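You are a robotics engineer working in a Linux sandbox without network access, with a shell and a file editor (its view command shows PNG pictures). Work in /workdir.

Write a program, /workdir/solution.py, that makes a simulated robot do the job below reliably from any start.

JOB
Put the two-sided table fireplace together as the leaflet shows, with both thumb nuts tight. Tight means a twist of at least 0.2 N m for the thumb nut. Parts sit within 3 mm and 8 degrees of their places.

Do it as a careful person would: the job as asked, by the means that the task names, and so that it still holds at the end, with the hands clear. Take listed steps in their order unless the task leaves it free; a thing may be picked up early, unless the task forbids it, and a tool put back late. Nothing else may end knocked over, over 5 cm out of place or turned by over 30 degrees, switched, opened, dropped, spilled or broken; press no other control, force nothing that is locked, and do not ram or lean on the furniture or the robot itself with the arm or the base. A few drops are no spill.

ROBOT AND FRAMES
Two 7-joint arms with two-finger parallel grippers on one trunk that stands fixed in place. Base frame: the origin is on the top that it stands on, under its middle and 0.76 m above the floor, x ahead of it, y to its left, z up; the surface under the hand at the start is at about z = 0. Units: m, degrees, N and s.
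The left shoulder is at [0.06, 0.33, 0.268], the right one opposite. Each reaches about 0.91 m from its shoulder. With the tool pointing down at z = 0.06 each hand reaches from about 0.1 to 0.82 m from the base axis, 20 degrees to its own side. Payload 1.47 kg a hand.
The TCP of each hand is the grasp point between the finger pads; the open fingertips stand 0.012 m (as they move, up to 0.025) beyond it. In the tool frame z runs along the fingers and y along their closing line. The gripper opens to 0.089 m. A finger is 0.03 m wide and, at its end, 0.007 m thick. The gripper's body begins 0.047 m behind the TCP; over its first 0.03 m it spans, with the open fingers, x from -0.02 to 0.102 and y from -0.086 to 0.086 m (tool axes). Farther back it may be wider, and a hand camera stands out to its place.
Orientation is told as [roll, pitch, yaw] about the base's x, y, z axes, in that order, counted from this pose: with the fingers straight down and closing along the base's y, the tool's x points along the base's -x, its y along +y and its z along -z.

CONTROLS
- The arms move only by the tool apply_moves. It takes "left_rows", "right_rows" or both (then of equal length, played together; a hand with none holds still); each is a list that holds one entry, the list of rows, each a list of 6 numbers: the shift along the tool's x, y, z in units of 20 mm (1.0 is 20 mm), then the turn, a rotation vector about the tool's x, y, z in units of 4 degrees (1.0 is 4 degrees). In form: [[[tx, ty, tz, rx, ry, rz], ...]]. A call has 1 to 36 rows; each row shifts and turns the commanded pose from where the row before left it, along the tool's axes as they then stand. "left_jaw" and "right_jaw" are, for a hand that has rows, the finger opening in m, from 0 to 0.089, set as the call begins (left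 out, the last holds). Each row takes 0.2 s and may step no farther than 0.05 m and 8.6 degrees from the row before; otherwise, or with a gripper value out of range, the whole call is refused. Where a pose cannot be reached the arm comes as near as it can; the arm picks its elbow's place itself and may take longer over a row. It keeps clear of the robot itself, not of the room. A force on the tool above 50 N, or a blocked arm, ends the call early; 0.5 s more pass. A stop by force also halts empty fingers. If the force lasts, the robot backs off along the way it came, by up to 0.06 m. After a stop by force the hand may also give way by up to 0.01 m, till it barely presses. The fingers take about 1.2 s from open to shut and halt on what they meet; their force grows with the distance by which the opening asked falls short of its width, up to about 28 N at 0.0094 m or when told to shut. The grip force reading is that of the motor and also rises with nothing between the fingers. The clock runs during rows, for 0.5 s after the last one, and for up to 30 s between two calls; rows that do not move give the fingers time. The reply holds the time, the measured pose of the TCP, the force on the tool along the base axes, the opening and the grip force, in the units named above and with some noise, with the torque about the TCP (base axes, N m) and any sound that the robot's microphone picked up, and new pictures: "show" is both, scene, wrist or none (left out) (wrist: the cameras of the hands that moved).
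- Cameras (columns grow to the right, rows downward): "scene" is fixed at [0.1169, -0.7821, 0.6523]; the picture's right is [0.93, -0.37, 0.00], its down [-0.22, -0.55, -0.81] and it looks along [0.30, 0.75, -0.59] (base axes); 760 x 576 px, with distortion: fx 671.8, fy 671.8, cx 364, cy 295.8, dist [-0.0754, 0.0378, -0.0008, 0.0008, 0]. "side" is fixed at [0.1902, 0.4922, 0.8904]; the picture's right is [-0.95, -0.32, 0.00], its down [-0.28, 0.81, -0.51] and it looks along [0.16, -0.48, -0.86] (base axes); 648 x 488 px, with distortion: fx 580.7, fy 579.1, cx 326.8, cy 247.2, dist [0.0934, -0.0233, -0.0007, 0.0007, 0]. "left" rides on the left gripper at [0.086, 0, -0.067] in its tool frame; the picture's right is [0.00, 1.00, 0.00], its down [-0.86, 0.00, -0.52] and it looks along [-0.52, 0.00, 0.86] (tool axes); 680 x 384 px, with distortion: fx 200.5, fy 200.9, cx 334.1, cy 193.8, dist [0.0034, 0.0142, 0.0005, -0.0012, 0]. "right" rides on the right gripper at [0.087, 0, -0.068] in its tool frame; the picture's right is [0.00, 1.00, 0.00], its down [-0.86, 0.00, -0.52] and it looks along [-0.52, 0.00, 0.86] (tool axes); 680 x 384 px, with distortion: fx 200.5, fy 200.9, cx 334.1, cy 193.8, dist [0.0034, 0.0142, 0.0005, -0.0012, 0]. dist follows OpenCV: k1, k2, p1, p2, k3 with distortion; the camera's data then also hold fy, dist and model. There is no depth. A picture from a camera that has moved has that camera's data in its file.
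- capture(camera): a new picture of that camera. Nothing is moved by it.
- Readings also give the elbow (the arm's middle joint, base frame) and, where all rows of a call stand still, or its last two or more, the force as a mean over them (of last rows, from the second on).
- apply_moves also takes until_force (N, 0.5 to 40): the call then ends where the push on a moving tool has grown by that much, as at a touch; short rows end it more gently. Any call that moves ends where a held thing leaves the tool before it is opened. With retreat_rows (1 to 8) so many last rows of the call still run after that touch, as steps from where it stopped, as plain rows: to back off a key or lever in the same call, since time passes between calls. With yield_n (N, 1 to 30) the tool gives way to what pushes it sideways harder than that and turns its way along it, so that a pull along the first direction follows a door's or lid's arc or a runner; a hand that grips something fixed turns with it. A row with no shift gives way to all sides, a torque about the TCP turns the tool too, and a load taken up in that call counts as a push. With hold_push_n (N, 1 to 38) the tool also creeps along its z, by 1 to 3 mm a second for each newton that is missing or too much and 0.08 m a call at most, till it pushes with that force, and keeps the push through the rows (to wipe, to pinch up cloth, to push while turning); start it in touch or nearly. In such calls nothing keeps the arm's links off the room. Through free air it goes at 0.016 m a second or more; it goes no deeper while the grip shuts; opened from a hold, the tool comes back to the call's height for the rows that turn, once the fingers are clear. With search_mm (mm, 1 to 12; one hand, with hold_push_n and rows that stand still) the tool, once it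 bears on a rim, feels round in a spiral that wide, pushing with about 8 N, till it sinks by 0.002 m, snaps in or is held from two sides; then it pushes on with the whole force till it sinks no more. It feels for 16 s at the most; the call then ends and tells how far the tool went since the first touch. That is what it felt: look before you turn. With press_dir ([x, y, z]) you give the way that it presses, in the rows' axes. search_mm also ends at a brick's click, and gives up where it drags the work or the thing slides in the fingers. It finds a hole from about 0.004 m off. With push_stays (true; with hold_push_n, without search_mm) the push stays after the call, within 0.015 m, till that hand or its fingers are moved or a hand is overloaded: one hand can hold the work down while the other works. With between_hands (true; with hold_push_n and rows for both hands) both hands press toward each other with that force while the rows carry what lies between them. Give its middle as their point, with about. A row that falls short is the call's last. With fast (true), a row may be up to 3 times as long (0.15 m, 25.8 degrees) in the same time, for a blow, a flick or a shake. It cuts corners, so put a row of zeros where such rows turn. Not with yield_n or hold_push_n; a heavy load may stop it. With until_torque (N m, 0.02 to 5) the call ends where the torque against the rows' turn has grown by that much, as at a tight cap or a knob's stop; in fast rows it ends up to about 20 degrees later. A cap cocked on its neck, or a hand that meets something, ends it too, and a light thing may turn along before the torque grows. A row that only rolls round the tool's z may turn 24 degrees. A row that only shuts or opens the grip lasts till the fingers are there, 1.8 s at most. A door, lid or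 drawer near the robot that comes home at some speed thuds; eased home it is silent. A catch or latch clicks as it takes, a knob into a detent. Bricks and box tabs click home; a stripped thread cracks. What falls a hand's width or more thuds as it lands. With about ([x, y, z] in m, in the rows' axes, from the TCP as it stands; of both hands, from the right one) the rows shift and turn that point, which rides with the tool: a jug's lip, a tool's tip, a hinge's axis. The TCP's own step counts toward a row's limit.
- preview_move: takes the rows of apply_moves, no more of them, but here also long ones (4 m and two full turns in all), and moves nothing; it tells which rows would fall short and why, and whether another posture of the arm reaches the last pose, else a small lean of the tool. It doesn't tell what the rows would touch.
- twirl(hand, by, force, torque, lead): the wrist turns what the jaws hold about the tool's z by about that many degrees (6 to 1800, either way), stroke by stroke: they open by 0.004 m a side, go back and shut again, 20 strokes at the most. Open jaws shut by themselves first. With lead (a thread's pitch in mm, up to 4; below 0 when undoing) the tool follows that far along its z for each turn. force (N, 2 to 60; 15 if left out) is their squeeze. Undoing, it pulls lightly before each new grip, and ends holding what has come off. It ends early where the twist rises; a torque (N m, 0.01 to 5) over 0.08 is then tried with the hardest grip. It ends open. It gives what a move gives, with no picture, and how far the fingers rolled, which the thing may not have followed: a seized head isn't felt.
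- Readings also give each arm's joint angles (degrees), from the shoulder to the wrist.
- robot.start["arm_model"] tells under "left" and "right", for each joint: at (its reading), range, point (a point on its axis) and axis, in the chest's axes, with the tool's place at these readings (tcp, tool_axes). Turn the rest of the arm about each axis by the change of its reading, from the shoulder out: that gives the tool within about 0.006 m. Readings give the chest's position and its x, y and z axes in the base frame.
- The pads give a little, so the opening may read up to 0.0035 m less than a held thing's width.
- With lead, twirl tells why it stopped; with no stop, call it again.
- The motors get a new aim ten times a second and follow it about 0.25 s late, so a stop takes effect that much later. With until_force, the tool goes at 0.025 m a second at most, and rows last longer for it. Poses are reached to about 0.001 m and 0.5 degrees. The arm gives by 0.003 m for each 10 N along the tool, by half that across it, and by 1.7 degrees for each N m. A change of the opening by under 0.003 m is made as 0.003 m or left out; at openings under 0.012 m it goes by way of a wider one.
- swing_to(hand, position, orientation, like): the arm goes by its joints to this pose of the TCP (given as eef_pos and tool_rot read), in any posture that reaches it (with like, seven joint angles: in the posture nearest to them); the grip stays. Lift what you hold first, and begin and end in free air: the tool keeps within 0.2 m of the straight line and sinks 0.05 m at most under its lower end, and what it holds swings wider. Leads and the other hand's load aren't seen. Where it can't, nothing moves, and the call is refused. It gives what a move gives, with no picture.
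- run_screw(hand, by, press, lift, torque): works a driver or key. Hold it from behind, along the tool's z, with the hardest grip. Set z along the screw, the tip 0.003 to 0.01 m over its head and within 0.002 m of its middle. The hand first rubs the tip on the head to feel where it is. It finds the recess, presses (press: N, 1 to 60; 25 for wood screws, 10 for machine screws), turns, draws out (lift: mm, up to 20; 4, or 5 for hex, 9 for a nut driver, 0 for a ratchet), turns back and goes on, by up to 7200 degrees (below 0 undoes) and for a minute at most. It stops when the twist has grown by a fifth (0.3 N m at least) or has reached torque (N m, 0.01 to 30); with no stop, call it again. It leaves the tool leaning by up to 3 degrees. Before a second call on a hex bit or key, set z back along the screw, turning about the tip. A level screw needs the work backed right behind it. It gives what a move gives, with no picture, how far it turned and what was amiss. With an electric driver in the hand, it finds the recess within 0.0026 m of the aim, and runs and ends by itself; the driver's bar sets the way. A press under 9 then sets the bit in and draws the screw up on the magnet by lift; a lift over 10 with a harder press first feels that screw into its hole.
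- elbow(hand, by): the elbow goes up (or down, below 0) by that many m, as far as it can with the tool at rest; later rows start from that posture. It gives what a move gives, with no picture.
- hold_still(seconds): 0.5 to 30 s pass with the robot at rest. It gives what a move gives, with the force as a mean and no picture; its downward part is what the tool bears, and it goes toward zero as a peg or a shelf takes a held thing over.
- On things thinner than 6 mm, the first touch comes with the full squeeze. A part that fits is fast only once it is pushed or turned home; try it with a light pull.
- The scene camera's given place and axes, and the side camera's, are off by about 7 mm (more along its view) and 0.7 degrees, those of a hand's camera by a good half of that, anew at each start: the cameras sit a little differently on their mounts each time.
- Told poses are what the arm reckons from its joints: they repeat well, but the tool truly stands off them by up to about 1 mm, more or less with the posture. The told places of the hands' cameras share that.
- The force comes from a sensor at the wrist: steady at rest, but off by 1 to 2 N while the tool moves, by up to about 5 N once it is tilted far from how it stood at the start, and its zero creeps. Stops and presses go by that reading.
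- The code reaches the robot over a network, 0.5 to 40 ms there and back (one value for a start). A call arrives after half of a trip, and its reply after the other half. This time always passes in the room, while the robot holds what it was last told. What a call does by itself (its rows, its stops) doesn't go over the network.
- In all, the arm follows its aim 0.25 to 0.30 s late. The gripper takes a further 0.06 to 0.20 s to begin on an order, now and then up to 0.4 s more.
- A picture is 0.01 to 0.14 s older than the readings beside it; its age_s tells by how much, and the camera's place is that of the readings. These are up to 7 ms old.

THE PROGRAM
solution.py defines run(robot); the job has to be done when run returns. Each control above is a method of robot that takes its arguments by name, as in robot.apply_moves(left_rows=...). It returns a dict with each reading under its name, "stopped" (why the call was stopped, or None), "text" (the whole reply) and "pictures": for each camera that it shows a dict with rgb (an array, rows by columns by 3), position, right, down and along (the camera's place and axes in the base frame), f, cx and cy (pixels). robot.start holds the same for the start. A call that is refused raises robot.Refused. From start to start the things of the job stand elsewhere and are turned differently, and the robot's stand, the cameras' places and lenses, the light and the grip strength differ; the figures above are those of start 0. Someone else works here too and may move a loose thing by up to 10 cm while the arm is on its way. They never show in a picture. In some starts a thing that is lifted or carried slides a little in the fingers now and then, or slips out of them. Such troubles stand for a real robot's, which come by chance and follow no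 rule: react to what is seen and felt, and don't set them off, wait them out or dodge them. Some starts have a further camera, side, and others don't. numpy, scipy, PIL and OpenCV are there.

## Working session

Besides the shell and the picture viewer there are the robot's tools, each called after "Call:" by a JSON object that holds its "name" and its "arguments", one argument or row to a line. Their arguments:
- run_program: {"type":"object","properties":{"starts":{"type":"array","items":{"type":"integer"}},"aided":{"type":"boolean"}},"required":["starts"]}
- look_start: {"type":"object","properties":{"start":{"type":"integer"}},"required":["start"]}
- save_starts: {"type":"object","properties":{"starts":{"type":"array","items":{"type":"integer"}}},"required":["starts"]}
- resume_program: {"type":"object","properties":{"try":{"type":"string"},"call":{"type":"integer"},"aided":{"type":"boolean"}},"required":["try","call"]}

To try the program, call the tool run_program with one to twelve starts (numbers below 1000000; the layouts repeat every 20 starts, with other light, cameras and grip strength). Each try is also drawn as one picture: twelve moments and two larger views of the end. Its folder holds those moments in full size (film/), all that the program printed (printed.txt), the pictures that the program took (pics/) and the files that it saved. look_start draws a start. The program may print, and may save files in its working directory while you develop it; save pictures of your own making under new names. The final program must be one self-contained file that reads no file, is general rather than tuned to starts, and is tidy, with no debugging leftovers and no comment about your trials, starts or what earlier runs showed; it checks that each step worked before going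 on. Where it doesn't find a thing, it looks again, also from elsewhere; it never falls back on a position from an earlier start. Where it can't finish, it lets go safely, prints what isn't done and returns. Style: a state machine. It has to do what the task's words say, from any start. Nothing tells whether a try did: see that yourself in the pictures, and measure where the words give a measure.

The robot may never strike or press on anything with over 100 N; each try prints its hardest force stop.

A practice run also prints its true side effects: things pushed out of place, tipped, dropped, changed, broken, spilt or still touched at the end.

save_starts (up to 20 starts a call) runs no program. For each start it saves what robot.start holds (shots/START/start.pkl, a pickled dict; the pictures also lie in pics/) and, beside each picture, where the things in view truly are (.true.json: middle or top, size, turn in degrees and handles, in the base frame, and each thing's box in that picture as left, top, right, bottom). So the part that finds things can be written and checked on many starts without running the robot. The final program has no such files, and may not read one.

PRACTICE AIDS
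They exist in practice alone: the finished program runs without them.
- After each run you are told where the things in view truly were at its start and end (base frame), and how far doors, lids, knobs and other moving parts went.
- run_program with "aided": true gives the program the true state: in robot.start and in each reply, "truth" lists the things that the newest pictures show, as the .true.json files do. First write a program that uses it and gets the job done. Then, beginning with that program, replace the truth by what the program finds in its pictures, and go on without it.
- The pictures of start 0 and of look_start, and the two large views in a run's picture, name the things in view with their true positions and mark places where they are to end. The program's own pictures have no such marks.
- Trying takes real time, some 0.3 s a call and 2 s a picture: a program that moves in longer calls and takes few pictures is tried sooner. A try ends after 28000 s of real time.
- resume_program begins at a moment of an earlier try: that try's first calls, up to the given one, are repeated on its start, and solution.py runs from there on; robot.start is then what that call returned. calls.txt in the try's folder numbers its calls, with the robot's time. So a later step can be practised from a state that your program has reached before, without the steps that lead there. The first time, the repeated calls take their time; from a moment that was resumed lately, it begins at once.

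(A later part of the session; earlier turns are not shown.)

```bash
cd /workdir && cat src/c_vision.py src/e_plan.py
```

```text
# ---------------------------------------------------------------------------------------------
# Seeing
# ---------------------------------------------------------------------------------------------

SURE = 0.42
CAMERA_MOUNT = shift(0.0865, 0, -0.068) @ turn(z=90) @ turn(x=-31.16)

# How far a fit may move a thing: along x, y and z, and about them.
IN_HAND = (0.0003, 0.001, 0.003, 0.05, 1.0, 0.5)
HANGING = (0.0003, 0.001, 0.003, 0.05, 0.1, 0.5)
LEVEL = (0.02, 0.02, 0.00002, 0.01, 0.01, 20)
RESTING = (0.02, 0.02, 0.002, 0.01, 0.01, 20)
FREE = (0.02, 0.02, 0.01, 1.0, 1.0, 20)

Match = namedtuple("Match", "point pixel normal weight found")


class Optics:
    """What is learnt about a hand camera: its pose on the tool, and how it shows the grey plinth."""

    def __init__(self):
        self.mount, self.grey = CAMERA_MOUNT, np.full(3, 120.0)


class View:
    """One picture of a hand camera."""

    def __init__(self, picture, tool, opening, optics):
        self.tool, self.opening, self.optics = tool, opening, optics
        self.focal = np.array([picture["f"], picture.get("fy", picture["f"])])
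        self.centre = np.array([picture["cx"], picture["cy"]])
        self.lens = np.asarray(picture.get("dist", np.zeros(5)), float)
        self.rgb = cv2.GaussianBlur(picture["rgb"].astype(np.float32), (0, 0), 0.6)
        self.size = np.array(self.rgb.shape[1::-1])
        self.slopes = [cv2.Scharr(self.rgb, -1, 1 - i, i, scale=1 / 32) for i in (0, 1)]

    @property
    def camera(self):
        return self.tool @ self.optics.mount

    def project(self, points):
        local = apply(inv(self.camera), points)
        depth = np.maximum(local[..., 2], 1e-3)
        x, y = np.clip(local[..., 0] / depth, -3, 3), np.clip(local[..., 1] / depth, -3, 3)
        k1, k2, p1, p2, k3 = self.lens
        r = x * x + y * y
        scale = 1 + r * (k1 + r * (k2 + r * k3))
        bent = [x * scale + 2 * p1 * x * y + p2 * (r + 2 * x * x), y * scale + p1 * (r + 2 * y * y) + 2 * p2 * x * y]
        return np.stack(bent, -1) * self.focal + self.centre

    def clear(self, points, blockers=()):
        """Which points are in the picture, with neither the hand nor a blocker before them."""
        pixels = self.project(points)
        eye = self.camera[:3, 3]
        shown = ((pixels > 4) & (pixels < self.size - 5)).all(1)
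        hand = hand_boxes(self.opening)
        solids = [(self.tool, grown(hand[hand[:, 0, 0] < 0], 0.0015))]
        solids += [(thing.pose, grown(thing.shape.boxes, 0.001)) for thing in blockers]
        lifted = points + 0.003 * unit(eye - points)
        for frame, boxes in solids:
            back = inv(frame)
            local, source = apply(back, lifted), apply(back, eye)
            behind = hidden_by(local, source, np.array([[boxes[:, 0].min(0), boxes[:, 1].max(0)]]))
            if behind.any():
                shown[behind] &= ~hidden_by(local[behind], source, boxes)
        return shown

    def colours(self, points):
        return sample(self.rgb, self.project(points)[None])[0]

    def likeness(self, shape, colours):
        """How well colours suit a shape, from 0 to 1."""
        tone = np.log((colours + 1) / self.optics.grey)
        values = np.stack([tone.mean(-1), tone[..., 0] - tone[..., 2]], -1)
        excess = np.maximum(np.maximum(shape.colour[:, 0] - values, values - shape.colour[:, 1]), 0)
        return np.exp(-((excess / (0.2, 0.06)) ** 2).sum(-1))

    def edges(self, thing, others):
        """The visible edges of a thing: points, their pixels, image directions, dark sides and weights."""
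        edges = thing.shape.edges(apply(inv(thing.pose), self.camera[:3, 3]))
        shown = self.clear(apply(thing.pose, edges.point), [other for other in others if other is not thing])
        shown |= thing.kind == "fingers"
        point, tangent, dark, length = (field[shown] for field in edges)
        pixel = self.project(apply(thing.pose, point))
        along = (self.project(apply(thing.pose, point + 1e-4 * tangent)) - pixel) / 1e-4
        normal = unit(along)[:, ::-1] * (1, -1)
        side = np.sign(((self.project(apply(thing.pose, point + 1e-4 * dark)) - pixel) * normal).sum(1))
        return point, pixel, normal, side, length * np.linalg.norm(along, axis=1)

    def contrast(self, pixels, normal, side):
        """How clear an edge lies at pixels (edge points by tries by 2), from 0 to 1, and its raw slope."""
        tangent = normal[:, None, ::-1] * (1, -1)
        du, dv = (sum(sample(s, pixels + k * tangent) for k in (-1, 0, 1)) / 3 for s in self.slopes)
        nu, nv = normal[:, 0, None, None], normal[:, 1, None, None]
        across, along = du * nu + dv * nv, dv * nu - du * nv
        slope = np.sqrt((across ** 2).mean(2))
        strength = np.maximum(slope ** 2 - 2 * (along ** 2).mean(2), 0)
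        strength *= across.sum(2) * side[:, None] <= 0
        floor = 0.8 + 0.012 * sample(self.rgb, pixels).mean(2)
        return strength / (strength + floor ** 2), slope

    def match(self, thing, others, reach):
        """For each visible edge point, the nearest clear edge of the picture within reach (pixels)."""
        point, pixel, normal, side, weight = self.edges(thing, others)
        if not len(point):
            return Match(point, pixel, normal, weight, weight)
        steps = np.arange(-np.ceil(reach) - 1, np.ceil(reach) + 1.1, 0.5)
        clear, slope = self.contrast(pixel[:, None] + normal[:, None] * steps[:, None], normal, side)
        peak = (slope[:, 2:-2] > slope[:, 1:-3]) & (slope[:, 2:-2] >= slope[:, 3:-1])
        worth = peak * clear[:, 2:-2] * slope[:, 2:-2] ** 0.3 * np.exp(-(steps[2:-2] / reach) ** 2)
        rows, best = np.arange(len(point)), worth.argmax(1) + 2
        before, top, after = (slope[rows, best + k] for k in (-2, 0, 2))
        offset = steps[best] + np.clip(0.5 * (before - after) / np.minimum(before - 2 * top + after, -1e-6), -0.5, 0.5)
        found = clear[rows, best] * (worth.max(1) > 0)
        return Match(point, pixel + normal * offset[:, None], normal, weight, found)

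    def misses(self, thing, match):
        return ((self.project(apply(thing.pose, match.point)) - match.pixel) * match.normal).sum(1)


def sample(image, pixels):
    pixels = pixels.astype(np.float32)
    return cv2.remap(image, pixels[..., 0], pixels[..., 1], cv2.INTER_LINEAR, borderMode=cv2.BORDER_REPLICATE)


def support(thing, views, others=()):
    """The share of a thing's visible edges that the pictures bear out, and their length in pixels."""
    borne = total = 0.0
    for view in views:
        match = view.match(thing, others, 1.5)
        borne += (match.weight * match.found * np.exp(-(view.misses(thing, match) / 1.2) ** 2)).sum()
        total += match.weight.sum()
    return borne / (total + 10), total


def tint(thing, views, others=()):
    """How well the colour of a thing's visible surface suits its kind, from 0 to 1."""
    skin, marks = apply(thing.pose, thing.shape.skin), []
    for view in views:
        shown = view.clear(skin, [other for other in others if other is not thing])
        if shown.sum() > 3:
            marks.append(view.likeness(thing.shape, np.median(view.colours(skin[shown]), 0)))
    return np.mean(marks) if marks else 0.0


def merit(thing, views, others=()):
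    """How surely the pictures show a thing at its pose, from 0 to 1."""
    return support(thing, views, others)[0] * (0.4 + 0.6 * tint(thing, views, others))


def linearise(view, thing, match, reach):
    """Weighted misses of a match, and their change with a step of the thing and of the camera."""
    points = apply(thing.pose, match.point)
    pixels = view.project(points)
    push = np.stack([((view.project(points + 1e-5 * axis) - pixels) * match.normal).sum(1) for axis in (X, Y, Z)], 1)
    push /= 1e-5
    miss = ((pixels - match.pixel) * match.normal).sum(1)
    weight = np.sqrt(match.weight * match.found / (1 + (miss / (0.3 * reach)) ** 2) ** 2)

    def change(frame):
        moment = np.radians(np.cross(points - frame[:3, 3], push))
        return np.hstack([push @ frame[:3, :3], moment @ frame[:3, :3]]) * weight[:, None]

    return miss * weight, change(thing.pose), -change(view.camera)


def departure(start, frame):
    step = inv(start) @ frame
    return np.concatenate([step[:3, 3], rotvec_of(step)])


def fit(thing, views, others, slack, reaches=(3, 2, 1.5, 1.5), prior=None):
    """Move a thing onto its edges. The slack is how far it may leave the prior: x, y, z and turns."""
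    prior = thing.pose if prior is None else prior
    stiffness = 1 / np.asarray(slack, float) ** 2
    for reach in reaches:
        matches = [(view, view.match(thing, others, reach)) for view in views]
        for _ in range(2):
            normal, right = np.diag(stiffness), stiffness * departure(prior, thing.pose)
            for view, match in matches:
                miss, change, _ = linearise(view, thing, match, reach)
                normal, right = normal + change.T @ change, right + change.T @ miss
            step = -np.linalg.solve(normal, right)
            thing.pose = thing.pose @ pose(step[:3], step[3:])


def nudge(thing, view, others, reach, depth=0.0, swing=0.0):
    """Try a thing at small steps along its x and y, along the line of sight and in yaw; leave it where it fits best."""
    point, pixel, normal, side, weight = view.edges(thing, others)
    if len(point) < 10:
        return
    keep = slice(None, None, 1 + len(point) // 200)
    sight = apply(inv(thing.pose), view.camera[:3, 3]) - thing.shape.plane * Z
    fine = 1.2 * np.linalg.norm(sight) / view.focal[0]
    radius = np.linalg.norm(point[:, :2], axis=1).max()
    halves = *np.broadcast_to(reach, 2), depth
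    steps = fine, fine, fine * np.linalg.norm(sight) / radius
    offsets = patch(*map(comb, halves, steps)) @ np.array([X, Y, unit(sight)])
    best = []
    for yaw in comb(swing, np.degrees(fine / radius)):
        points = apply(turn(z=yaw), point[keep])[:, None] + offsets
        clear, slope = view.contrast(view.project(apply(thing.pose, points)), normal[keep], side[keep])
        marks = weight[keep] @ (clear * np.minimum(slope, 20) ** 0.3)
        best.append((marks.max(), yaw, *offsets[marks.argmax()]))
    _, yaw, *offset = max(best)
    thing.pose = thing.pose @ pose(offset, (0, 0, yaw))


def comb(half, step):
    return span(half, 2 * min(int(np.ceil(half / step)), 30) + 1)


def refind(thing, views, others, slack):
    """Fit a thing that is about at its pose: from there, from what each picture suggests, and along its length."""
    others, best = [other for other in others if other is not thing], 0
    for view, reach, swing in [(None, 0, 0)] + [(view, 0.006, 3) for view in views] + [(views[-1], (0.025, 0), 0)]:
        seen = Thing(thing.kind, thing.pose)
        if view:
            nudge(seen, view, others, reach, swing=swing)
        fit(seen, views, others, slack)
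        mark = support(seen, views, others)[0]
        if mark > best + 0.02:
            best, thing.pose = mark, seen.pose
    return best


def fit_held(kind, view, hold):
    """The support and the pose of a part in the hand: as it was gripped, or else slid or swung between the pads."""
    axes, best, frame = np.abs(hold[:3, :3]), 0, None
    slack, enough = (HANGING, 0.55) if kind in ("glass pane", "thumb nut") else (IN_HAND, 0.75)
    for swing, reach in ((0, 0.004), *itertools.product((0, 4, -4, 8, -8, 13, -13), [0.015])):
        gripped = view.tool @ turn(y=swing) @ inv(hold)
        seen = Thing(kind, gripped)
        nudge(seen, view, (), axes[:2, :2] @ (reach, 0.0005), reach - 0.002)
        fit(seen, [view], (), np.kron(np.eye(2), axes) @ slack, prior=gripped if reach < 0.01 else None)
        mark = support(seen, [view])[0]
        if mark > best + 0.03 + 3 * reach:
            best, frame = mark, seen.pose
        if best > enough:
            break
    return best, frame


def candidates(view, kind, floor, count):
    """Likely level poses of a kind of thing: its key edges, matched over a top view of the picture."""
    shape = SHAPES[kind]
    keys = shape.samples[shape.samples[:, 17] > 0]
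    radius = np.linalg.norm(keys[:, :2], axis=1).max()
    cell = 0.003 if radius > 0.1 else 0.0015
    eye, height = view.camera[:3, 3], floor + shape.plane
    reach = 1.2 * (eye[2] - height)
    middle = eye[:2] + 0.35 * reach * unit(view.camera[:2, 2])
    xs, ys = (np.arange(c - reach, c + reach, cell) for c in middle)
    ground = np.stack([*np.meshgrid(xs, ys), np.full((len(ys), len(xs)), height)], -1)
    colours = sample(view.rgb, view.project(ground))
    top = np.log(colours + 25)
    coarse = ground[::4, ::4]
    shown = view.clear(coarse.reshape(-1, 3)).reshape(coarse.shape[:2]).astype(np.float32)
    shown = cv2.resize(shown, top.shape[1::-1], interpolation=cv2.INTER_NEAREST)
    dx, dy = (cv2.Scharr(top, -1, 1 - i, i, scale=1 / 32) for i in (0, 1))
    scale = shown / ((dx ** 2 + dy ** 2).mean(2) + 0.02 ** 2)
    maps = [(dx ** 2 - dy ** 2).mean(2) * scale, 2 * (dx * dy).mean(2) * scale]
    maps += [-d.mean(2) * np.sqrt(scale) for d in (dx, dy)]
    maps = cv2.GaussianBlur(np.stack(maps, -1), (0, 0), 0.8)
    half = int(radius / cell) + 2
    suits = view.likeness(shape, cv2.GaussianBlur(colours, (0, 0), 1)).astype(np.float32)
    maps, suits = (cv2.copyMakeBorder(m, half, half, half, half, cv2.BORDER_CONSTANT) for m in (maps, suits))
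    lengthwise = np.abs(keys[:, 3]) > 0.99
    weight = keys[:, 15] / np.sqrt(np.where(lengthwise, keys[lengthwise, 15].sum(), keys[~lengthwise, 15].sum()))
    yaws = np.arange(0, np.clip(shape.period, 1, 180), np.degrees(2.2 * cell / radius))
    scores = []
    for yaw in yaws:
        spin = turn(z=yaw)
        column, row = np.round(apply(spin, keys[:, :3])[:, :2] / cell).astype(int).T + half
        (tx, ty), dark = apply(spin, keys[:, 3:6])[:, :2].T, apply(spin, keys[:, 12:15])[:, :2]
        plain = ~dark.any(1)
        pattern = np.zeros((2 * half + 1, 2 * half + 1, 4), np.float32)
        values = np.column_stack([plain * (ty ** 2 - tx ** 2), plain * -2 * tx * ty, dark])
        np.add.at(pattern, (row, column), values * weight[:, None] / weight.sum())
        column, row = np.round(apply(spin, shape.skin)[:, :2] / cell).astype(int).T + half
        skin = np.zeros(pattern.shape[:2], np.float32)
        np.add.at(skin, (row, column), 1 / len(row))
        painted = cv2.matchTemplate(suits, skin, cv2.TM_CCORR)
        scores.append(cv2.matchTemplate(maps, pattern, cv2.TM_CCORR) * (0.2 + 0.8 * painted ** 2))
    best, which = np.max(scores, 0), np.argmax(scores, 0)
    rows, columns = np.nonzero((best >= cv2.dilate(best, np.ones((13, 13)))) & (best > 0.12))
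    order = np.argsort(-best[rows, columns])[:count]
    return [pose((xs[c], ys[r], floor), (0, 0, yaws[which[r, c]])) for r, c in zip(rows[order], columns[order])]


def guesses(kind, views, others, count, hints):
    """Things of a kind that some pictures of one place may show."""
    found = []
    for frame in hints + [frame for view in views for frame in candidates(view, kind, TRAY_FLOOR, count)]:
        if not any(distance(frame, other.pose) < 0.003 for other in found):
            for spin in range(0, max(SHAPES[kind].period, 1), 180):
                found.append(Thing(kind, frame @ turn(z=spin)))
                fit(found[-1], views, others, RESTING, (4, 3, 2, 1.5))
    return found


def pick_out(found, wanted, others, trust):
    """Of some guesses, each with its pictures, the best and most trusted ones, up to the wanted number of each part."""
    chosen, wanted = [], Counter(wanted)
    while True:
        known = others + chosen
        found = [(thing, views) for thing, views in found
                 if wanted[thing.role] and not any(map(thing.overlaps, known))]
        marks = [merit(thing, views, known) for thing, views in found]
        if not marks or max(marks) < SURE:
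            return chosen
        best, views = found[np.argmax([(mark >= SURE) * mark * trust(thing) for mark, (thing, _) in zip(marks, found)])]
        fit(best, views, known, RESTING)
        chosen.append(best)
        wanted[best.role] -= 1
        found = [guess for guess, mark in zip(found, marks) if mark > SURE / 2 and guess[0] is not best]


def spot_plinth(view, frames):
    """The best fit of the plinth to one picture from some rough poses, with its support."""
    fits = []
    for frame in frames:
        seen = Thing("plinth", frame)
        nudge(seen, view, (), 0.005, 0.018, 1.5)
        fit(seen, [view], (), FREE, (3, 3, 2, 2, 1.5))
        fits.append((support(seen, [view])[0], seen))
    return max(fits, key=lambda guess: guess[0], default=(0, None))


def calibrate(views, plinth):
    """Find a camera's optics, and the plinth, from several pictures of the plinth and the open fingers."""
    optics = views[0].optics
    mount, shake = np.repeat((0.01, 1), 3), np.repeat((0.0002, 0.04), 3)
    slack = np.concatenate([(0.02, 0.02, 0.001, 0.1, 0.1, 20), mount, *[shake] * len(views)])
    for stage in range(4):
        matches = []
        for view in views:
            frames = [plinth.pose] if stage else candidates(view, "plinth", 0, 3)
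            frames = [f @ turn(z=180 * (f[:3, 0] @ plinth.pose[:3, 0] < 0)) for f in frames]
            mark, seen = spot_plinth(view, frames)
            if mark < 0.55:
                return False
            fingers = Thing("fingers", view.tool)
            matches.append((view.match(seen, (), 1.5), fingers, view.match(fingers, (), 5 - stage)))
            if not stage:
                plinth.pose = upright(seen.pose, 0)
        for width in (60, 20, 6, 3, 2):
            normal, right = np.diag(1 / slack ** 2), np.zeros(len(slack))
            right[:6] = departure(upright(plinth.pose, 0), plinth.pose) / slack[:6] ** 2
            for i, (view, (match, fingers, outline)) in enumerate(zip(views, matches)):
                miss, by_thing, by_camera = linearise(view, plinth, match, width)
                change = np.zeros((len(miss), len(slack)))
                change[:, :6], change[:, 6:12], change[:, 12 + 6 * i:18 + 6 * i] = by_thing, by_camera, by_camera
                normal, right = normal + change.T @ change, right + change.T @ miss
                if stage:
                    miss, _, by_camera = linearise(view, fingers, outline, width)
                    normal[6:12, 6:12] += by_camera.T @ by_camera
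                    right[6:12] += by_camera.T @ miss
            step = -np.linalg.solve(normal, right)
            plinth.pose = plinth.pose @ pose(step[:3], step[3:6])
            optics.mount = optics.mount @ pose(step[6:9], step[9:12])
    plinth.pose = upright(plinth.pose, 0)
    optics.grey = np.median(np.vstack([view.colours(apply(plinth.pose, plinth.shape.skin)) for view in views]), 0)
    return min(support(plinth, [view])[0] for view in views) > 0.55


# ---------------------------------------------------------------------------------------------
# The leaflet's steps, and how to take hold of their parts
# ---------------------------------------------------------------------------------------------

Step = namedtuple("Step", "kind final place entry gate")
Grasp = namedtuple("Grasp", "hold take width cost")
Plan = namedtuple("Plan", "arm part grasp opening cost step spin", defaults=(None, 0))
NO_PLAN = Plan(None, None, None, 0, np.inf)
ALONG, ACROSS, ANY = (0, 180), (90, 270), range(0, 360, 20)

# Long parts that go into a slot enter with one corner first; this is their half length.
CORNER_FIRST = {"burner": 0.055, "glass pane": 0.07}


def step(kind, place, entry, gate=None):
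    """A part's pose on the plinth, and how far above that it first overlaps and first fits tightly."""
    return Step(kind, True, place, entry - place[2, 3], (gate or entry) - place[2, 3])


def leaflet():
    steps = [step("burner", shift(z=POCKET_FLOOR), PLINTH_TOP)]
    for level, wood in enumerate(("brown log", "white log")):
        steps.append(step(wood, shift(z=POCKET_FLOOR + BURNER_TOP + level * LOG_HEIGHT), POCKET_FLOOR + PIN_TOP))
    for level, stone in enumerate(("sandstone block", "slate block", "sandstone block")):
        steps += [step(stone, pose((x, 0, PLINTH_TOP + level * BLOCK_HEIGHT), (0, 0, 90)), STUD_TOP, POST_TOP)
                  for x in (POST_X, -POST_X)]
    steps += [step("glass pane", shift(y=y, z=SLOT_FLOOR), PLINTH_TOP) for y in (SLOT_Y, -SLOT_Y)]
    hood = PLINTH_TOP + 3 * BLOCK_HEIGHT
    steps.append(step("hood", shift(z=hood), STUD_TOP))
    return steps + [step("thumb nut", shift(x=x, z=hood + HOOD_PLATE), STUD_TOP) for x in (POST_X, -POST_X)]


def set_down(kind, place):
    """A step that is not in the leaflet: stand a part at a place, a pane in its rack."""
    return Step(kind, False, place, *[RACK_HEIGHT * (kind == "glass pane")] * 2)


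def grasps(width, yaws, tips, offset=0.0, tilt=0, roll=0, cost=0):
    """Tool poses in a part's frame, by the fingertips' height and offset and the hand's tilt.

    A roll leans the hand sideways for the taking alone: the squeeze then sets the part square to the pads.
    """
    hand = DOWN @ shift(z=-tip_depth(width))
    spots = [turn(z=yaw) @ pose((offset, 0, tips), (0, tilt, 0)) for yaw in yaws]
    return [Grasp(spot @ hand, spot @ turn(x=roll) @ hand, width, cost) for spot in spots]


def shifted(width, yaws, tips, *offsets):
    """Further grasps, for a part that stands in a tight spot."""
    return [grasp for offset in offsets for grasp in grasps(width, yaws, tips, offset, cost=7)]


def leaning(width, yaws, tips, *offsets):
    """Grasps that only serve to move a part from where an upright hand cannot get at it."""
    result = []
    for offset, tilt, roll in itertools.product(offsets, (0, 15, -15, -23, -31), (0, 8, -8)):
        result += grasps(width, yaws, tips + 0.0001 * abs(tilt), offset, tilt, roll, abs(tilt) / 8 + abs(roll) / 2)
    return result


def astride(width, tips):
    """Grasps by the ends with the hand tilted, to tilt it the other way."""
    return [grasp for tilt in (29, -29, 20, -20)
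            for grasp in grasps(width, ACROSS, tips, 0, tilt, cost=29 - abs(tilt))]


BLOCK_GRASPS = (grasps(0.04, ALONG, 0.018) + grasps(0.04, ALONG, 0.018, 0.012, cost=1)
                + grasps(0.04, ALONG, 0.014, 0.018, 17, cost=2) + grasps(0.056, ACROSS, 0.018, cost=1)
                + grasps(0.056, ACROSS, 0.018, 0.008, cost=2) + grasps(0.056, ACROSS, 0.014, 0.016, 18, cost=5)
                + shifted(0.04, ALONG, 0.018, -0.012, 0.02, -0.02) + shifted(0.056, ACROSS, 0.018, -0.012))
LOG_GRASPS = (grasps(0.02, ALONG, 0.005, 0.024) + grasps(0.02, ALONG, 0.006, 0.012, 8, cost=1)
              + grasps(0.02, ALONG, 0.006, -0.016, 6, cost=2) + shifted(0.02, ALONG, 0.005, 0, -0.024, 0.034, -0.034))
GRASPS = {
    "burner": grasps(0.034, ALONG, 0.02, 0.024) + shifted(0.034, ALONG, 0.02, 0, -0.024, 0.036, -0.036),
    "brown log": LOG_GRASPS,
    "white log": LOG_GRASPS + grasps(0.076, ACROSS, 0.005, cost=8),
    "sandstone block": BLOCK_GRASPS,
    "slate block": BLOCK_GRASPS,
    "glass pane": grasps(0.006, ALONG, PANE_HEIGHT - 0.014),
    "hood": grasps(0.036, ACROSS, 0.032) + grasps(0.036, ALONG, 0.032, cost=2),
    "thumb nut": (grasps(0.026, ANY, 0.006) + grasps(0.026, ANY, 0.006, roll=8, cost=2)
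                  + grasps(0.026, ANY, 0.006, roll=-8, cost=2)),
}
BLOCK_RELAY_GRASPS = leaning(0.04, ALONG, 0.017, 0) + leaning(0.056, ACROSS, 0.017, 0)
RELAY_GRASPS = {
    "burner": leaning(0.034, ALONG, 0.018, 0, 0.025, -0.025),
    "brown log": leaning(0.02, ALONG, 0.006, 0, 0.025, -0.025),
    "white log": leaning(0.02, ALONG, 0.006, 0, 0.02, -0.02) + leaning(0.076, ACROSS, 0.006, 0),
    "sandstone block": BLOCK_RELAY_GRASPS,
    "slate block": BLOCK_RELAY_GRASPS,
    "hood": leaning(0.036, ALONG + ACROSS, 0.033, 0),
    "thumb nut": leaning(0.026, range(0, 360, 30), 0.006, 0),
}


def add_rightings():
    """Enter the grasps for fallen parts; returns how far to turn each back, so that it then drops toward upright."""
    angles = {}
    for log, (lie, angle, width, tips) in itertools.product(LOGS, LOG_LIES):
        kind = f"{log} on its {lie}"
        angles[kind], GRASPS[kind] = angle, grasps(width, ALONG, tips) + shifted(width, ALONG, tips, 0.02, -0.02)
        RELAY_GRASPS[kind] = leaning(width, ALONG, tips, 0, 0.02, -0.02)
    for block, (lie, angle, width, tips) in itertools.product(BLOCKS, BLOCK_LIES):
        kind = f"{block} on its {lie}"
        angles[kind], GRASPS[kind] = angle, astride(width, tips)
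        RELAY_GRASPS[kind] = leaning(width, ACROSS, tips, 0) + leaning(BLOCK_HEIGHT, ALONG, tips, 0)
    return angles


LOG_LIES = ("side", 30, 0.018, 0.009), ("slant", 24, 0.021, 0.0075)
BLOCK_LIES = ("side", 58, 0.056, 0.018), ("end", 58, 0.04, 0.03)
RIGHTING = add_rightings()
RELAY_COST = 8
RELEASE_GAP = 0.008


def clearance(tool, opening, points):
    """The least distance from the hand to some points as it comes straight down to a pose, up to a centimetre."""
    boxes, least = hand_boxes(opening), 0.01
    boxes = np.where((boxes[:, 1, 2] < -0.02)[:, None, None], boxes + np.outer((-0.004, 0.004), Y), boxes)
    bounds = np.array([[boxes[:, 0].min(0), boxes[:, 1].max(0)]])
    for height in np.arange(0, 0.16, 0.03):
        local = apply(inv(shift(z=height) @ tool), points)
        near = local[((local > bounds[0, 0] - least) & (local < bounds[0, 1] + least)).all(1)]
        if len(near):
            least = min(least, box_gap(near, boxes).min())
    return least


def tightness(gap):
    return np.inf if gap < 0.0005 else 40 * max(0.0, 1 - gap / 0.005) ** 2


def ceiling_of(things):
    """A height that is clear of some things."""
    return max(thing.solid[:, 2].max() for thing in things) + 0.025


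def takings(arms, parts, choices, things):
    """Every workable way to take one of the parts, with its cost. The plinth is the first thing."""
    middle, ceiling = things[0].pose[:3, 3], ceiling_of(things)
    for part in parts:
        around = np.vstack([thing.solid for thing in things if thing is not part])
        for arm, grasp in itertools.product(arms, choices):
            tool = part.pose @ grasp.take
            if not arm.reaches(tool, ceiling + grasp.hold[2, 3]):
                continue
            tight, gap = min((tightness(min(clearance(tool, grasp.width + gap, around), gap / 2)), gap)
                             for gap in (0.008, 0.012, 0.016))
            outward = tool[:3, 0] @ unit(tool[:3, 3] - middle)
            across = arm.side * (tool[1, 3] - middle[1]) < 0
            if tight < np.inf:
                yield Plan(arm, part, grasp, grasp.width + gap, grasp.cost + tight + 2 * max(outward, 0) + 3 * across)


def cheapest(*plans):
    return min(plans, key=lambda plan: plan.cost)


def bring(options, step, target, things):
    """Of some ways to take a part, the one that best brings it to a step's target."""
    everything, ceiling = np.vstack([thing.solid for thing in things]), ceiling_of(things)
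    best = NO_PLAN
    for plan in sorted(options, key=lambda option: option.cost):
        arm, part, grasp = plan[:3]
        roll = 0 if part.shape.period else -100
        for spin in range(0, 360, part.shape.period or 40) if plan.cost < best.cost else ():
            tool = target @ turn(z=spin) @ grasp.hold
            if lean_of(tool @ DOWN) < 39 and arm.reaches(tool, ceiling + grasp.hold[2, 3]):
                cost = plan.cost + tightness(clearance(tool, grasp.width + RELEASE_GAP, everything))
                cost += abs(arm.posture(tool)[6] - roll) / 180
                best = cheapest(best, plan._replace(cost=cost, step=step, spin=spin))
    return best


def likeliest(misses, lengthwise):
    """The sideways offset that most likely lets a part in, given where it was stopped and how a bevel pushed it."""
    scale = np.array([lengthwise, 1, 0])
    spots = patch(span(0.005 * lengthwise, 1 + 50 * lengthwise), span(0.005, 51), [0])
    belief = (1 + (spots ** 2).sum(1) / 0.0013 ** 2) ** -2
    for spot, push in misses:
        away = (spots - spot) * scale
        belief *= 1 - 0.8 * np.exp(-(away ** 2).sum(1) / 0.0006 ** 2)
        belief *= 0.03 + 1 / (1 + np.exp(-np.clip(away @ push / 0.0003, -20, 20)))
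    return spots[cv2.GaussianBlur(belief.reshape(-1, 51), (0, 0), 1.5).argmax()]
```

```bash
cd /workdir && cat src/a_geometry.py src/b_shapes.py
```

```text
"""Put the two-sided table fireplace together as its leaflet shows.

Everything is found with the hand cameras, by fitting edge models of the parts to their pictures.
A state machine takes each part through: choose, pick, align, insert, release and verify.
Lengths are in metres, angles in degrees, poses are 4 x 4 matrices in the base frame.
"""
import itertools
from collections import Counter, namedtuple

import cv2
import numpy as np
from scipy.spatial.transform import Rotation

# ---------------------------------------------------------------------------------------------
# Poses
# ---------------------------------------------------------------------------------------------

X, Y, Z = np.eye(3)
DOWN = np.diag([-1.0, 1.0, -1.0, 1.0])
inv = np.linalg.inv


def pose(position=(0, 0, 0), rotvec=(0, 0, 0)):
    result = np.eye(4)
    result[:3, :3] = cv2.Rodrigues(np.radians(np.asarray(rotvec, float)))[0]
    result[:3, 3] = position
    return result


def shift(x=0.0, y=0.0, z=0.0):
    return pose((x, y, z))


def turn(x=0.0, y=0.0, z=0.0):
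    return pose(rotvec=(x, y, z))


def rotvec_of(frame):
    return Rotation.from_matrix(frame[:3, :3]).as_rotvec(degrees=True)


def yaw_of(frame):
    return np.degrees(np.arctan2(frame[1, 0], frame[0, 0]))


def lean_of(frame):
    return np.degrees(np.arccos(np.clip(frame[2, 2], -1, 1)))


def upright(frame, z=None):
    """The same place and yaw, standing level."""
    return pose((frame[0, 3], frame[1, 3], frame[2, 3] if z is None else z), (0, 0, yaw_of(frame)))


def at_height(frame, z):
    return shift(z=z - frame[2, 3]) @ frame


def apply(frame, points):
    return np.asarray(points) @ frame[:3, :3].T + frame[:3, 3]


def unit(vectors):
    return vectors / (np.linalg.norm(vectors, axis=-1, keepdims=True) + 1e-12)


def wrap(angle, period=360.0):
    return (angle + period / 2) % period - period / 2


def angle_between(a, b, opposite):
    """The angle between two sides of a triangle."""
    return np.degrees(np.arccos((a * a + b * b - opposite ** 2) / (2 * a * b)))


def distance(a, b):
    return np.linalg.norm(a[:3, 3] - b[:3, 3])


def box_gap(points, boxes):
    """Signed distance from each point to the nearest of some boxes, given as (low, high) corners."""
    over = np.maximum(boxes[:, 0] - points[:, None], points[:, None] - boxes[:, 1])
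    return (np.linalg.norm(np.maximum(over, 0), axis=2) + np.minimum(over.max(2), 0)).min(1)


def hidden_by(points, eye, boxes):
    """Which points have one of the boxes between them and the eye."""
    ray = (eye - points)[:, None] + 1e-12
    near, far = (boxes[:, 0] - points[:, None]) / ray, (boxes[:, 1] - points[:, None]) / ray
    enter, leave = np.minimum(near, far).max(2), np.maximum(near, far).min(2)
    return (np.maximum(enter, 0) < np.minimum(leave, 1)).any(1)


def grown(boxes, margin):
    return boxes + np.array([-margin, margin])[:, None]


# ---------------------------------------------------------------------------------------------
# The parts. Each has its origin under its middle and its x along its length.
# ---------------------------------------------------------------------------------------------

TRAY_FLOOR = 0.005
PLINTH_TOP = 0.036
POST_X = 0.1
POST_TOP = 0.1425
STUD_TOP = 0.155
POCKET_FLOOR = 0.021
SLOT_Y = 0.04
SLOT_FLOOR = 0.021
BLOCK_HEIGHT = 0.036
BURNER_TOP = 0.03
PIN_X = 0.024
PIN_TOP = 0.06
LOG_HEIGHT = 0.018
PANE_HEIGHT = 0.121
RACK_HEIGHT = 0.018
HOOD_PLATE = 0.004
HOOD_HEIGHT = 0.048
NUT_HEIGHT = 0.016
THREAD_PITCH = 0.001

Edges = namedtuple("Edges", "point tangent dark length")


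def span(half, count):
    return np.linspace(-half, half, count)


def patch(xs, ys, zs):
    return np.array(list(itertools.product(xs, ys, zs)))


def rectangle(half_x, half_y, z, x=0.0, y=0.0):
    return np.array([(x + a * half_x, y + b * half_y, z) for a, b in ((1, 1), (-1, 1), (-1, -1), (1, -1))])


def circle(radius, z, x=0.0, count=12):
    angle = np.arange(count) * 2 * np.pi / count
    reach = radius / np.cos(np.pi / count)
    return np.stack([x + reach * np.cos(angle), reach * np.sin(angle), np.full(count, z)], 1)


def sides(corners):
    return zip(corners, np.roll(corners, -1, 0))


class Shape:
    """The edges by which a thing is seen, and the boxes by which it hides and blocks others."""

    def __init__(self, plane, period=180, spacing=0.003, bevel=0.0):
        self.plane, self.period, self.spacing, self.bevel = plane, period, spacing, bevel
        self.samples = np.zeros((0, 18))
        self.boxes = np.zeros((0, 2, 3))
        self.solid = np.zeros((0, 3))
        self.rods = []
        self.skin = self.colour = None

    def paint(self, skin, light, warmth):
        """Points of plain surface, and the range of their log brightness and log red to blue against the plinth."""
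        self.skin, self.colour = skin, np.array([light, warmth])

    def line(self, a, b, faces=(Z, Z), dark=(0, 0, 0), weight=1.0, rim=False, key=False):
        """An edge between two faces. A rim shows only as outline; key edges lead the search."""
        a, b = np.asarray(a, float), np.asarray(b, float)
        length = np.linalg.norm(b - a)
        count = max(1, round(length / self.spacing))
        rest = np.concatenate([unit(b - a), *faces, dark, [weight * length / count, rim, key]])
        points = a + np.outer((np.arange(count) + 0.5) / count, b - a)
        self.samples = np.vstack([self.samples, np.hstack([points, np.tile(rest, (count, 1))])])

    def hole(self, corners, weight=1.0, dark=1, key=True, through=False):
        for a, b in sides(corners):
            inside = dark * unit(np.cross(Z, b - a))
            self.line(a, b, (Z, Z), inside, weight, key=key)
            if through:
                self.line(a * (1, 1, 0), b * (1, 1, 0), (-Z, -Z), inside, weight)

    def prism(self, corners, height, weight=1.0, foot=0.5, dark=0, rim=False, key=False):
        """An upright prism below the given top corners."""
        outward = [unit(np.cross(b - a, Z)) for a, b in sides(corners)]
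        for i, (a, b) in enumerate(sides(corners)):
            inside = -dark * outward[i]
            self.line(a, b, (Z, outward[i]), inside, weight, rim, key)
            if foot:
                self.line(a - height * Z, b - height * Z, (-Z, outward[i]), inside, foot * weight, True)
            if len(corners) == 4:
                self.line(a, a - height * Z, (outward[i - 1], outward[i]), weight=0.7 * weight, rim=True)

    def stress_ends(self, factor):
        """Let the short edges across a long thing count more: they alone tell where it is lengthwise."""
        self.samples[np.abs(self.samples[:, 4]) > 0.99, 15] *= factor

    def box(self, half_x, half_y, low, high, x=0.0):
        corners = np.array([(x - half_x, -half_y, low), (x + half_x, half_y, high)])
        points = patch(*(np.linspace(a, b, int((b - a) / 0.006) + 2) for a, b in corners.T))
        self.solid = np.vstack([self.solid, points[box_gap(points, corners[None]) > -1e-6]])
        self.boxes = np.vstack([self.boxes, [corners]])

    def rod(self, x, radius, low, high, weight=1.0):
        self.rods.append((x, radius, low, high, weight))

    def edges(self, eye):
        """The edges that face an eye, in the shape's own frame."""
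        s = self.samples
        sight = unit(eye - s[:, :3])
        first, second = (sight * s[:, 6:9]).sum(1), (sight * s[:, 9:12]).sum(1)
        shown = np.where(s[:, 16] > 0, first * second < 0, np.maximum(first, second) > 0.1)
        bend, middle = (s[:, 6:9] * s[:, 9:12]).sum(1)[:, None], s[:, 6:9] + s[:, 9:12]
        crease = (np.minimum(first, second) > 0)[:, None] & (bend < 0.99)
        outward = unit(np.cross(s[:, 3:6], sight))
        outward = np.where(crease, unit(middle), outward * np.sign((outward * middle).sum(1))[:, None])
        points = s[:, :3] + self.bevel * (bend < 0.99) * (outward - middle / (1 + bend))
        rows = [np.hstack([points, s[:, 3:6], s[:, 12:15] * ~crease, s[:, 15:16]])[shown]]
        for x, radius, low, high, weight in self.rods:
            across = unit(np.cross(eye - x * X, Z))
            heights = np.arange(low, high, 0.002)
            for side in (radius, -radius):
                points = x * X + side * across + np.outer(heights, Z)
                rows.append(np.hstack([points, np.tile([*Z, 0, 0, 0, 0.002 * weight], (len(heights), 1))]))
        rows = np.vstack(rows)
        rows = rows[~hidden_by(rows[:, :3] + 0.003 * unit(eye - rows[:, :3]), eye, grown(self.boxes, -0.0003))]
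        return Edges(rows[:, :3], rows[:, 3:6], rows[:, 6:9], rows[:, 9])


def plinth_shape():
    shape = Shape(PLINTH_TOP, spacing=0.004)
    shape.prism(rectangle(0.13, 0.06, PLINTH_TOP), PLINTH_TOP, weight=0.6, foot=0, key=True)
    shape.box(0.13, 0.06, 0, PLINTH_TOP)
    shape.paint(patch(span(0.12, 9), (-0.052, -0.028, 0.028, 0.052), [PLINTH_TOP]), (-0.6, 0.6), (-0.3, 0.3))
    shape.hole(rectangle(0.056, 0.018, PLINTH_TOP), weight=0.6)
    for side in (1, -1):
        shape.hole(rectangle(0.071, 0.003, PLINTH_TOP, y=side * SLOT_Y))
        shape.prism(rectangle(0.0058, 0.0058, POST_TOP, side * POST_X), POST_TOP - PLINTH_TOP - 0.01, foot=0)
        shape.box(0.0058, 0.0058, PLINTH_TOP, POST_TOP, side * POST_X)
        shape.rod(side * POST_X, 0.003, POST_TOP + 0.003, STUD_TOP - 0.002)
        shape.hole(circle(0.0025, STUD_TOP - 0.0003, side * POST_X), weight=2, dark=0, key=False)
        shape.box(0.002, 0.002, POST_TOP, STUD_TOP, side * POST_X)
    return shape


def rack_shape():
    shape = Shape(RACK_HEIGHT)
    shape.box(0.08, 0.018, 0, RACK_HEIGHT)
    return shape


def block_shape(light, warmth):
    shape = Shape(BLOCK_HEIGHT, bevel=0.0008)
    shape.prism(rectangle(0.028, 0.02, BLOCK_HEIGHT), BLOCK_HEIGHT, key=True)
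    shape.hole(rectangle(0.0067, 0.0067, BLOCK_HEIGHT), weight=3, through=True)
    shape.box(0.028, 0.02, 0, BLOCK_HEIGHT)
    shape.paint(patch((-0.022, -0.014, 0.014, 0.022), span(0.014, 3), [BLOCK_HEIGHT]), light, warmth)
    return shape


def burner_shape():
    shape = Shape(BURNER_TOP, bevel=0.0006)
    shape.prism(rectangle(0.055, 0.017, BURNER_TOP), BURNER_TOP, foot=0.3, key=True)
    shape.box(0.055, 0.017, 0, BURNER_TOP)
    shape.paint(patch(span(0.048, 7), span(0.008, 3), [BURNER_TOP]), (-0.6, 1.0), (-0.1, 0.25))
    for side in (1, -1):
        shape.hole(rectangle(0.0464, 0.001, BURNER_TOP, y=side * 0.0136))
        shape.rod(side * PIN_X, 0.0025, BURNER_TOP + 0.003, PIN_TOP - 0.002)
        shape.box(0.0015, 0.0015, BURNER_TOP, PIN_TOP, side * PIN_X)
    return shape


def log_shape(half, dark, light, warmth):
    shape = Shape(LOG_HEIGHT - 0.003, bevel=0.0008)
    upper = np.array([(0, 0.0101, 0.0042), (0, 0.0061, 0.009), (0, -0.0061, 0.009), (0, -0.0101, 0.0042)])
    ring = np.vstack([upper, -upper]) + LOG_HEIGHT / 2 * Z
    outward = [unit(np.cross(b - a, X)) for a, b in sides(ring)]
    for i, (a, b) in enumerate(sides(ring)):
        inside = -dark * unit(outward[i - 1] + outward[i])
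        shape.line(a - half * X, a + half * X, (outward[i - 1], outward[i]), inside, rim=True, key=i in (0, 3))
        for end in (X, -X):
            shape.line(a + half * end, b + half * end, (outward[i], end), weight=1.5, key=i < 3)
    for side in (1, -1):
        shape.hole(circle(0.0031, LOG_HEIGHT, side * PIN_X), weight=4, through=True)
    shape.box(half, 0.005, 0, LOG_HEIGHT)
    shape.box(half, 0.0098, 0.0045, 0.0135)
    shape.paint(patch((0.005 - half, -0.014, -0.005, 0.005, 0.014, half - 0.005), span(0.003, 3), [LOG_HEIGHT]),
                light, warmth)
    return shape


def pane_shape():
    shape = Shape(PANE_HEIGHT - 0.003, bevel=0.001)
    shape.prism(rectangle(0.07, 0.0032, PANE_HEIGHT), 0.0085, foot=1, dark=1, rim=True, key=True)
    shape.stress_ends(10)
    shape.box(0.07, 0.003, PANE_HEIGHT - 0.0085, PANE_HEIGHT)
    shape.box(0.07, 0.002, 0, PANE_HEIGHT - 0.0085)
    shape.paint(patch(span(0.065, 14), [0], [PANE_HEIGHT - 0.001]), (-1.1, -0.35), (-0.1, 0.1))
    return shape


def hood_shape():
    shape = Shape(HOOD_PLATE, spacing=0.004)
    shape.prism(rectangle(0.122, 0.047, HOOD_PLATE), HOOD_PLATE, weight=0.7, foot=1, dark=1, rim=True, key=True)
    shape.prism(rectangle(0.017, 0.017, HOOD_HEIGHT), 0.02, weight=1.5, foot=0)
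    shape.hole(rectangle(0.0575, 0.0414, HOOD_PLATE), dark=0)
    shape.box(0.122, 0.047, 0, HOOD_PLATE)
    shape.box(0.036, 0.029, 0, 0.016)
    shape.box(0.017, 0.017, 0, HOOD_HEIGHT)
    shape.paint(patch(span(0.114, 8), span(0.038, 4), [HOOD_PLATE]), (-1.0, -0.3), (-0.12, 0.02))
    for side in (1, -1):
        shape.hole(circle(0.0035, HOOD_PLATE, side * POST_X), dark=0, key=False)
    return shape


def nut_shape():
    shape = Shape(NUT_HEIGHT, period=0)
    shape.prism(circle(0.013, NUT_HEIGHT - 0.001, count=24), 0.0093, rim=True, key=True)
    shape.hole(circle(0.0035, NUT_HEIGHT), weight=3)
    shape.rod(0, 0.0132, 0.007, NUT_HEIGHT - 0.001)
    shape.box(0.009, 0.009, 0, NUT_HEIGHT)
    shape.solid = np.vstack([circle(0.0128, z) for z in span(0.008, 4) + NUT_HEIGHT / 2] + [shape.solid])
    shape.paint(circle(0.008, NUT_HEIGHT), (-0.6, 0.6), (0.6, 1.3))
    return shape


def fingers_shape():
    """The outline of the fully opened fingers as the hand's camera sees it, in the tool frame."""
    shape = Shape(0, spacing=0.0015)
    outline = (((0.0129, 0.0475, 0.01215), (0.0129, 0.052, 0.01215), -Z),
               ((0.0089, 0.04535, 0.01135), (-0.0121, 0.04535, 0.01135), Y),
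               ((-0.0141, 0.0445, 0.0088), (-0.0141, 0.0445, -0.0182), Y),
               ((0.0139, 0.053, 0.0088), (0.0139, 0.053, -0.0052), -Y),
               ((0.0139, 0.0542, -0.0112), (0.0139, 0.0542, -0.0242), -Y))
    for side, line in itertools.product((1, -1), outline):
        a, b, dark = np.array(line) * (1, side, 1)
        shape.line(a, b, (-Z, -Z), dark)
    return shape


def fallen(shape, spin, period=180, dark_holes=True):
    """A part's shape as it lies after falling over by a turn."""
    points = apply(spin, shape.samples[:, :3])
    half = np.ptp(points, axis=0) / 2
    frame = pose(-points.min(0) - half * (1, 1, 0)) @ spin
    result = Shape(2 * half[2] - 0.002, period, bevel=shape.bevel)
    result.samples = s = shape.samples.copy()
    s[:, :3], s[:, 3:15] = apply(frame, s[:, :3]), apply(spin, s[:, 3:15].reshape(-1, 3)).reshape(-1, 12)
    holes = (s[:, 6:9] * s[:, 9:12]).sum(1) > 0.99
    outline = (np.abs(s[:, :2]) > half[:2] - 0.0012).any(1) & ~holes
    s[holes, 12:15] *= dark_holes
    s[:, 17] = outline & (s[:, 2] > half[2] - 0.002) & (np.abs(s[:, 5]) < 0.9)
    result.boxes, result.solid = np.sort(apply(frame, shape.boxes), axis=1), apply(frame, shape.solid)
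    result.paint(patch(span(0.85 * half[0], 7), span(0.3 * half[1], 3), [2 * half[2]]), *shape.colour)
    return result


LOGS, BLOCKS = ("brown log", "white log"), ("sandstone block", "slate block")
SHAPES = {
    "fingers": fingers_shape(),
    "plinth": plinth_shape(),
    "rack": rack_shape(),
    "burner": burner_shape(),
    "brown log": log_shape(0.05, 1, (-1.1, -0.4), (0.15, 0.4)),
    "white log": log_shape(0.038, 0, (0.1, 0.6), (-0.02, 0.11)),
    "sandstone block": block_shape((-0.3, 0.55), (0.24, 0.48)),
    "slate block": block_shape((-0.7, 0.1), (-0.2, -0.03)),
    "glass pane": pane_shape(),
    "hood": hood_shape(),
    "thumb nut": nut_shape(),
}
for log in LOGS:
    SHAPES[f"{log} on its side"] = fallen(SHAPES[log], turn(x=90))
    SHAPES[f"{log} on its slant"] = fallen(SHAPES[log], turn(x=50), period=360)
for block in BLOCKS:
    SHAPES[f"{block} on its side"] = fallen(SHAPES[block], turn(x=90), dark_holes=False)
    SHAPES[f"{block} on its end"] = fallen(SHAPES[block], turn(x=90) @ turn(z=90), dark_holes=False)


def role_of(kind):
    """The part of the leaflet that a kind of thing is, however it lies."""
    return kind.split(" on its ")[0]


class Thing:
    def __init__(self, kind, frame):
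        self.kind, self.role, self.shape, self.pose = kind, role_of(kind), SHAPES[kind], frame

    @property
    def solid(self):
        return apply(self.pose, self.shape.solid)

    def gap(self, other):
        return box_gap(apply(inv(self.pose), other.solid), self.shape.boxes).min()

    def overlaps(self, other):
        return distance(self.pose, other.pose) < 0.01 or min(self.gap(other), other.gap(self)) < -0.0028

    def crowds(self, other):
        return min(self.gap(other), other.gap(self)) < 0.025

    def resembles(self, other):
        return self.kind == other.kind and self.overlaps(other)


def tip_depth(opening):
    """How far the fingertips stand beyond the TCP: the fingers swing on parallel links."""
    return np.sqrt(0.055 ** 2 - (opening / 2 - 0.009) ** 2) - 0.0302


def hand_boxes(opening):
    """The gripper with its camera, in the tool frame."""
    tip, pad = tip_depth(opening), opening / 2
    boxes = [((-0.023, -0.05, -0.06), (0.029, 0.05, -0.047)), ((-0.029, -0.052, -0.085), (0.029, 0.052, -0.06)),
             ((-0.04, -0.052, -0.28), (0.04, 0.052, -0.085)), ((-0.06, -0.03, -0.125), (-0.03, 0.03, -0.08)),
             ((0.078, -0.02, -0.1), (0.11, 0.02, -0.062)), ((0.035, -0.008, -0.13), (0.08, 0.008, -0.092))]
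    for thick, back, front in ((0.008, 0.012, 0), (0.011, 0.038, 0.012), (0.024, 0.05, 0.038), (0.042, 0.1, 0.05)):
        boxes.append(((-0.016, pad, tip - back), (0.016, pad + thick, tip - front)))
        boxes.append(((-0.016, -pad - thick, tip - back), (0.016, -pad, tip - front)))
    return np.array(boxes)
```

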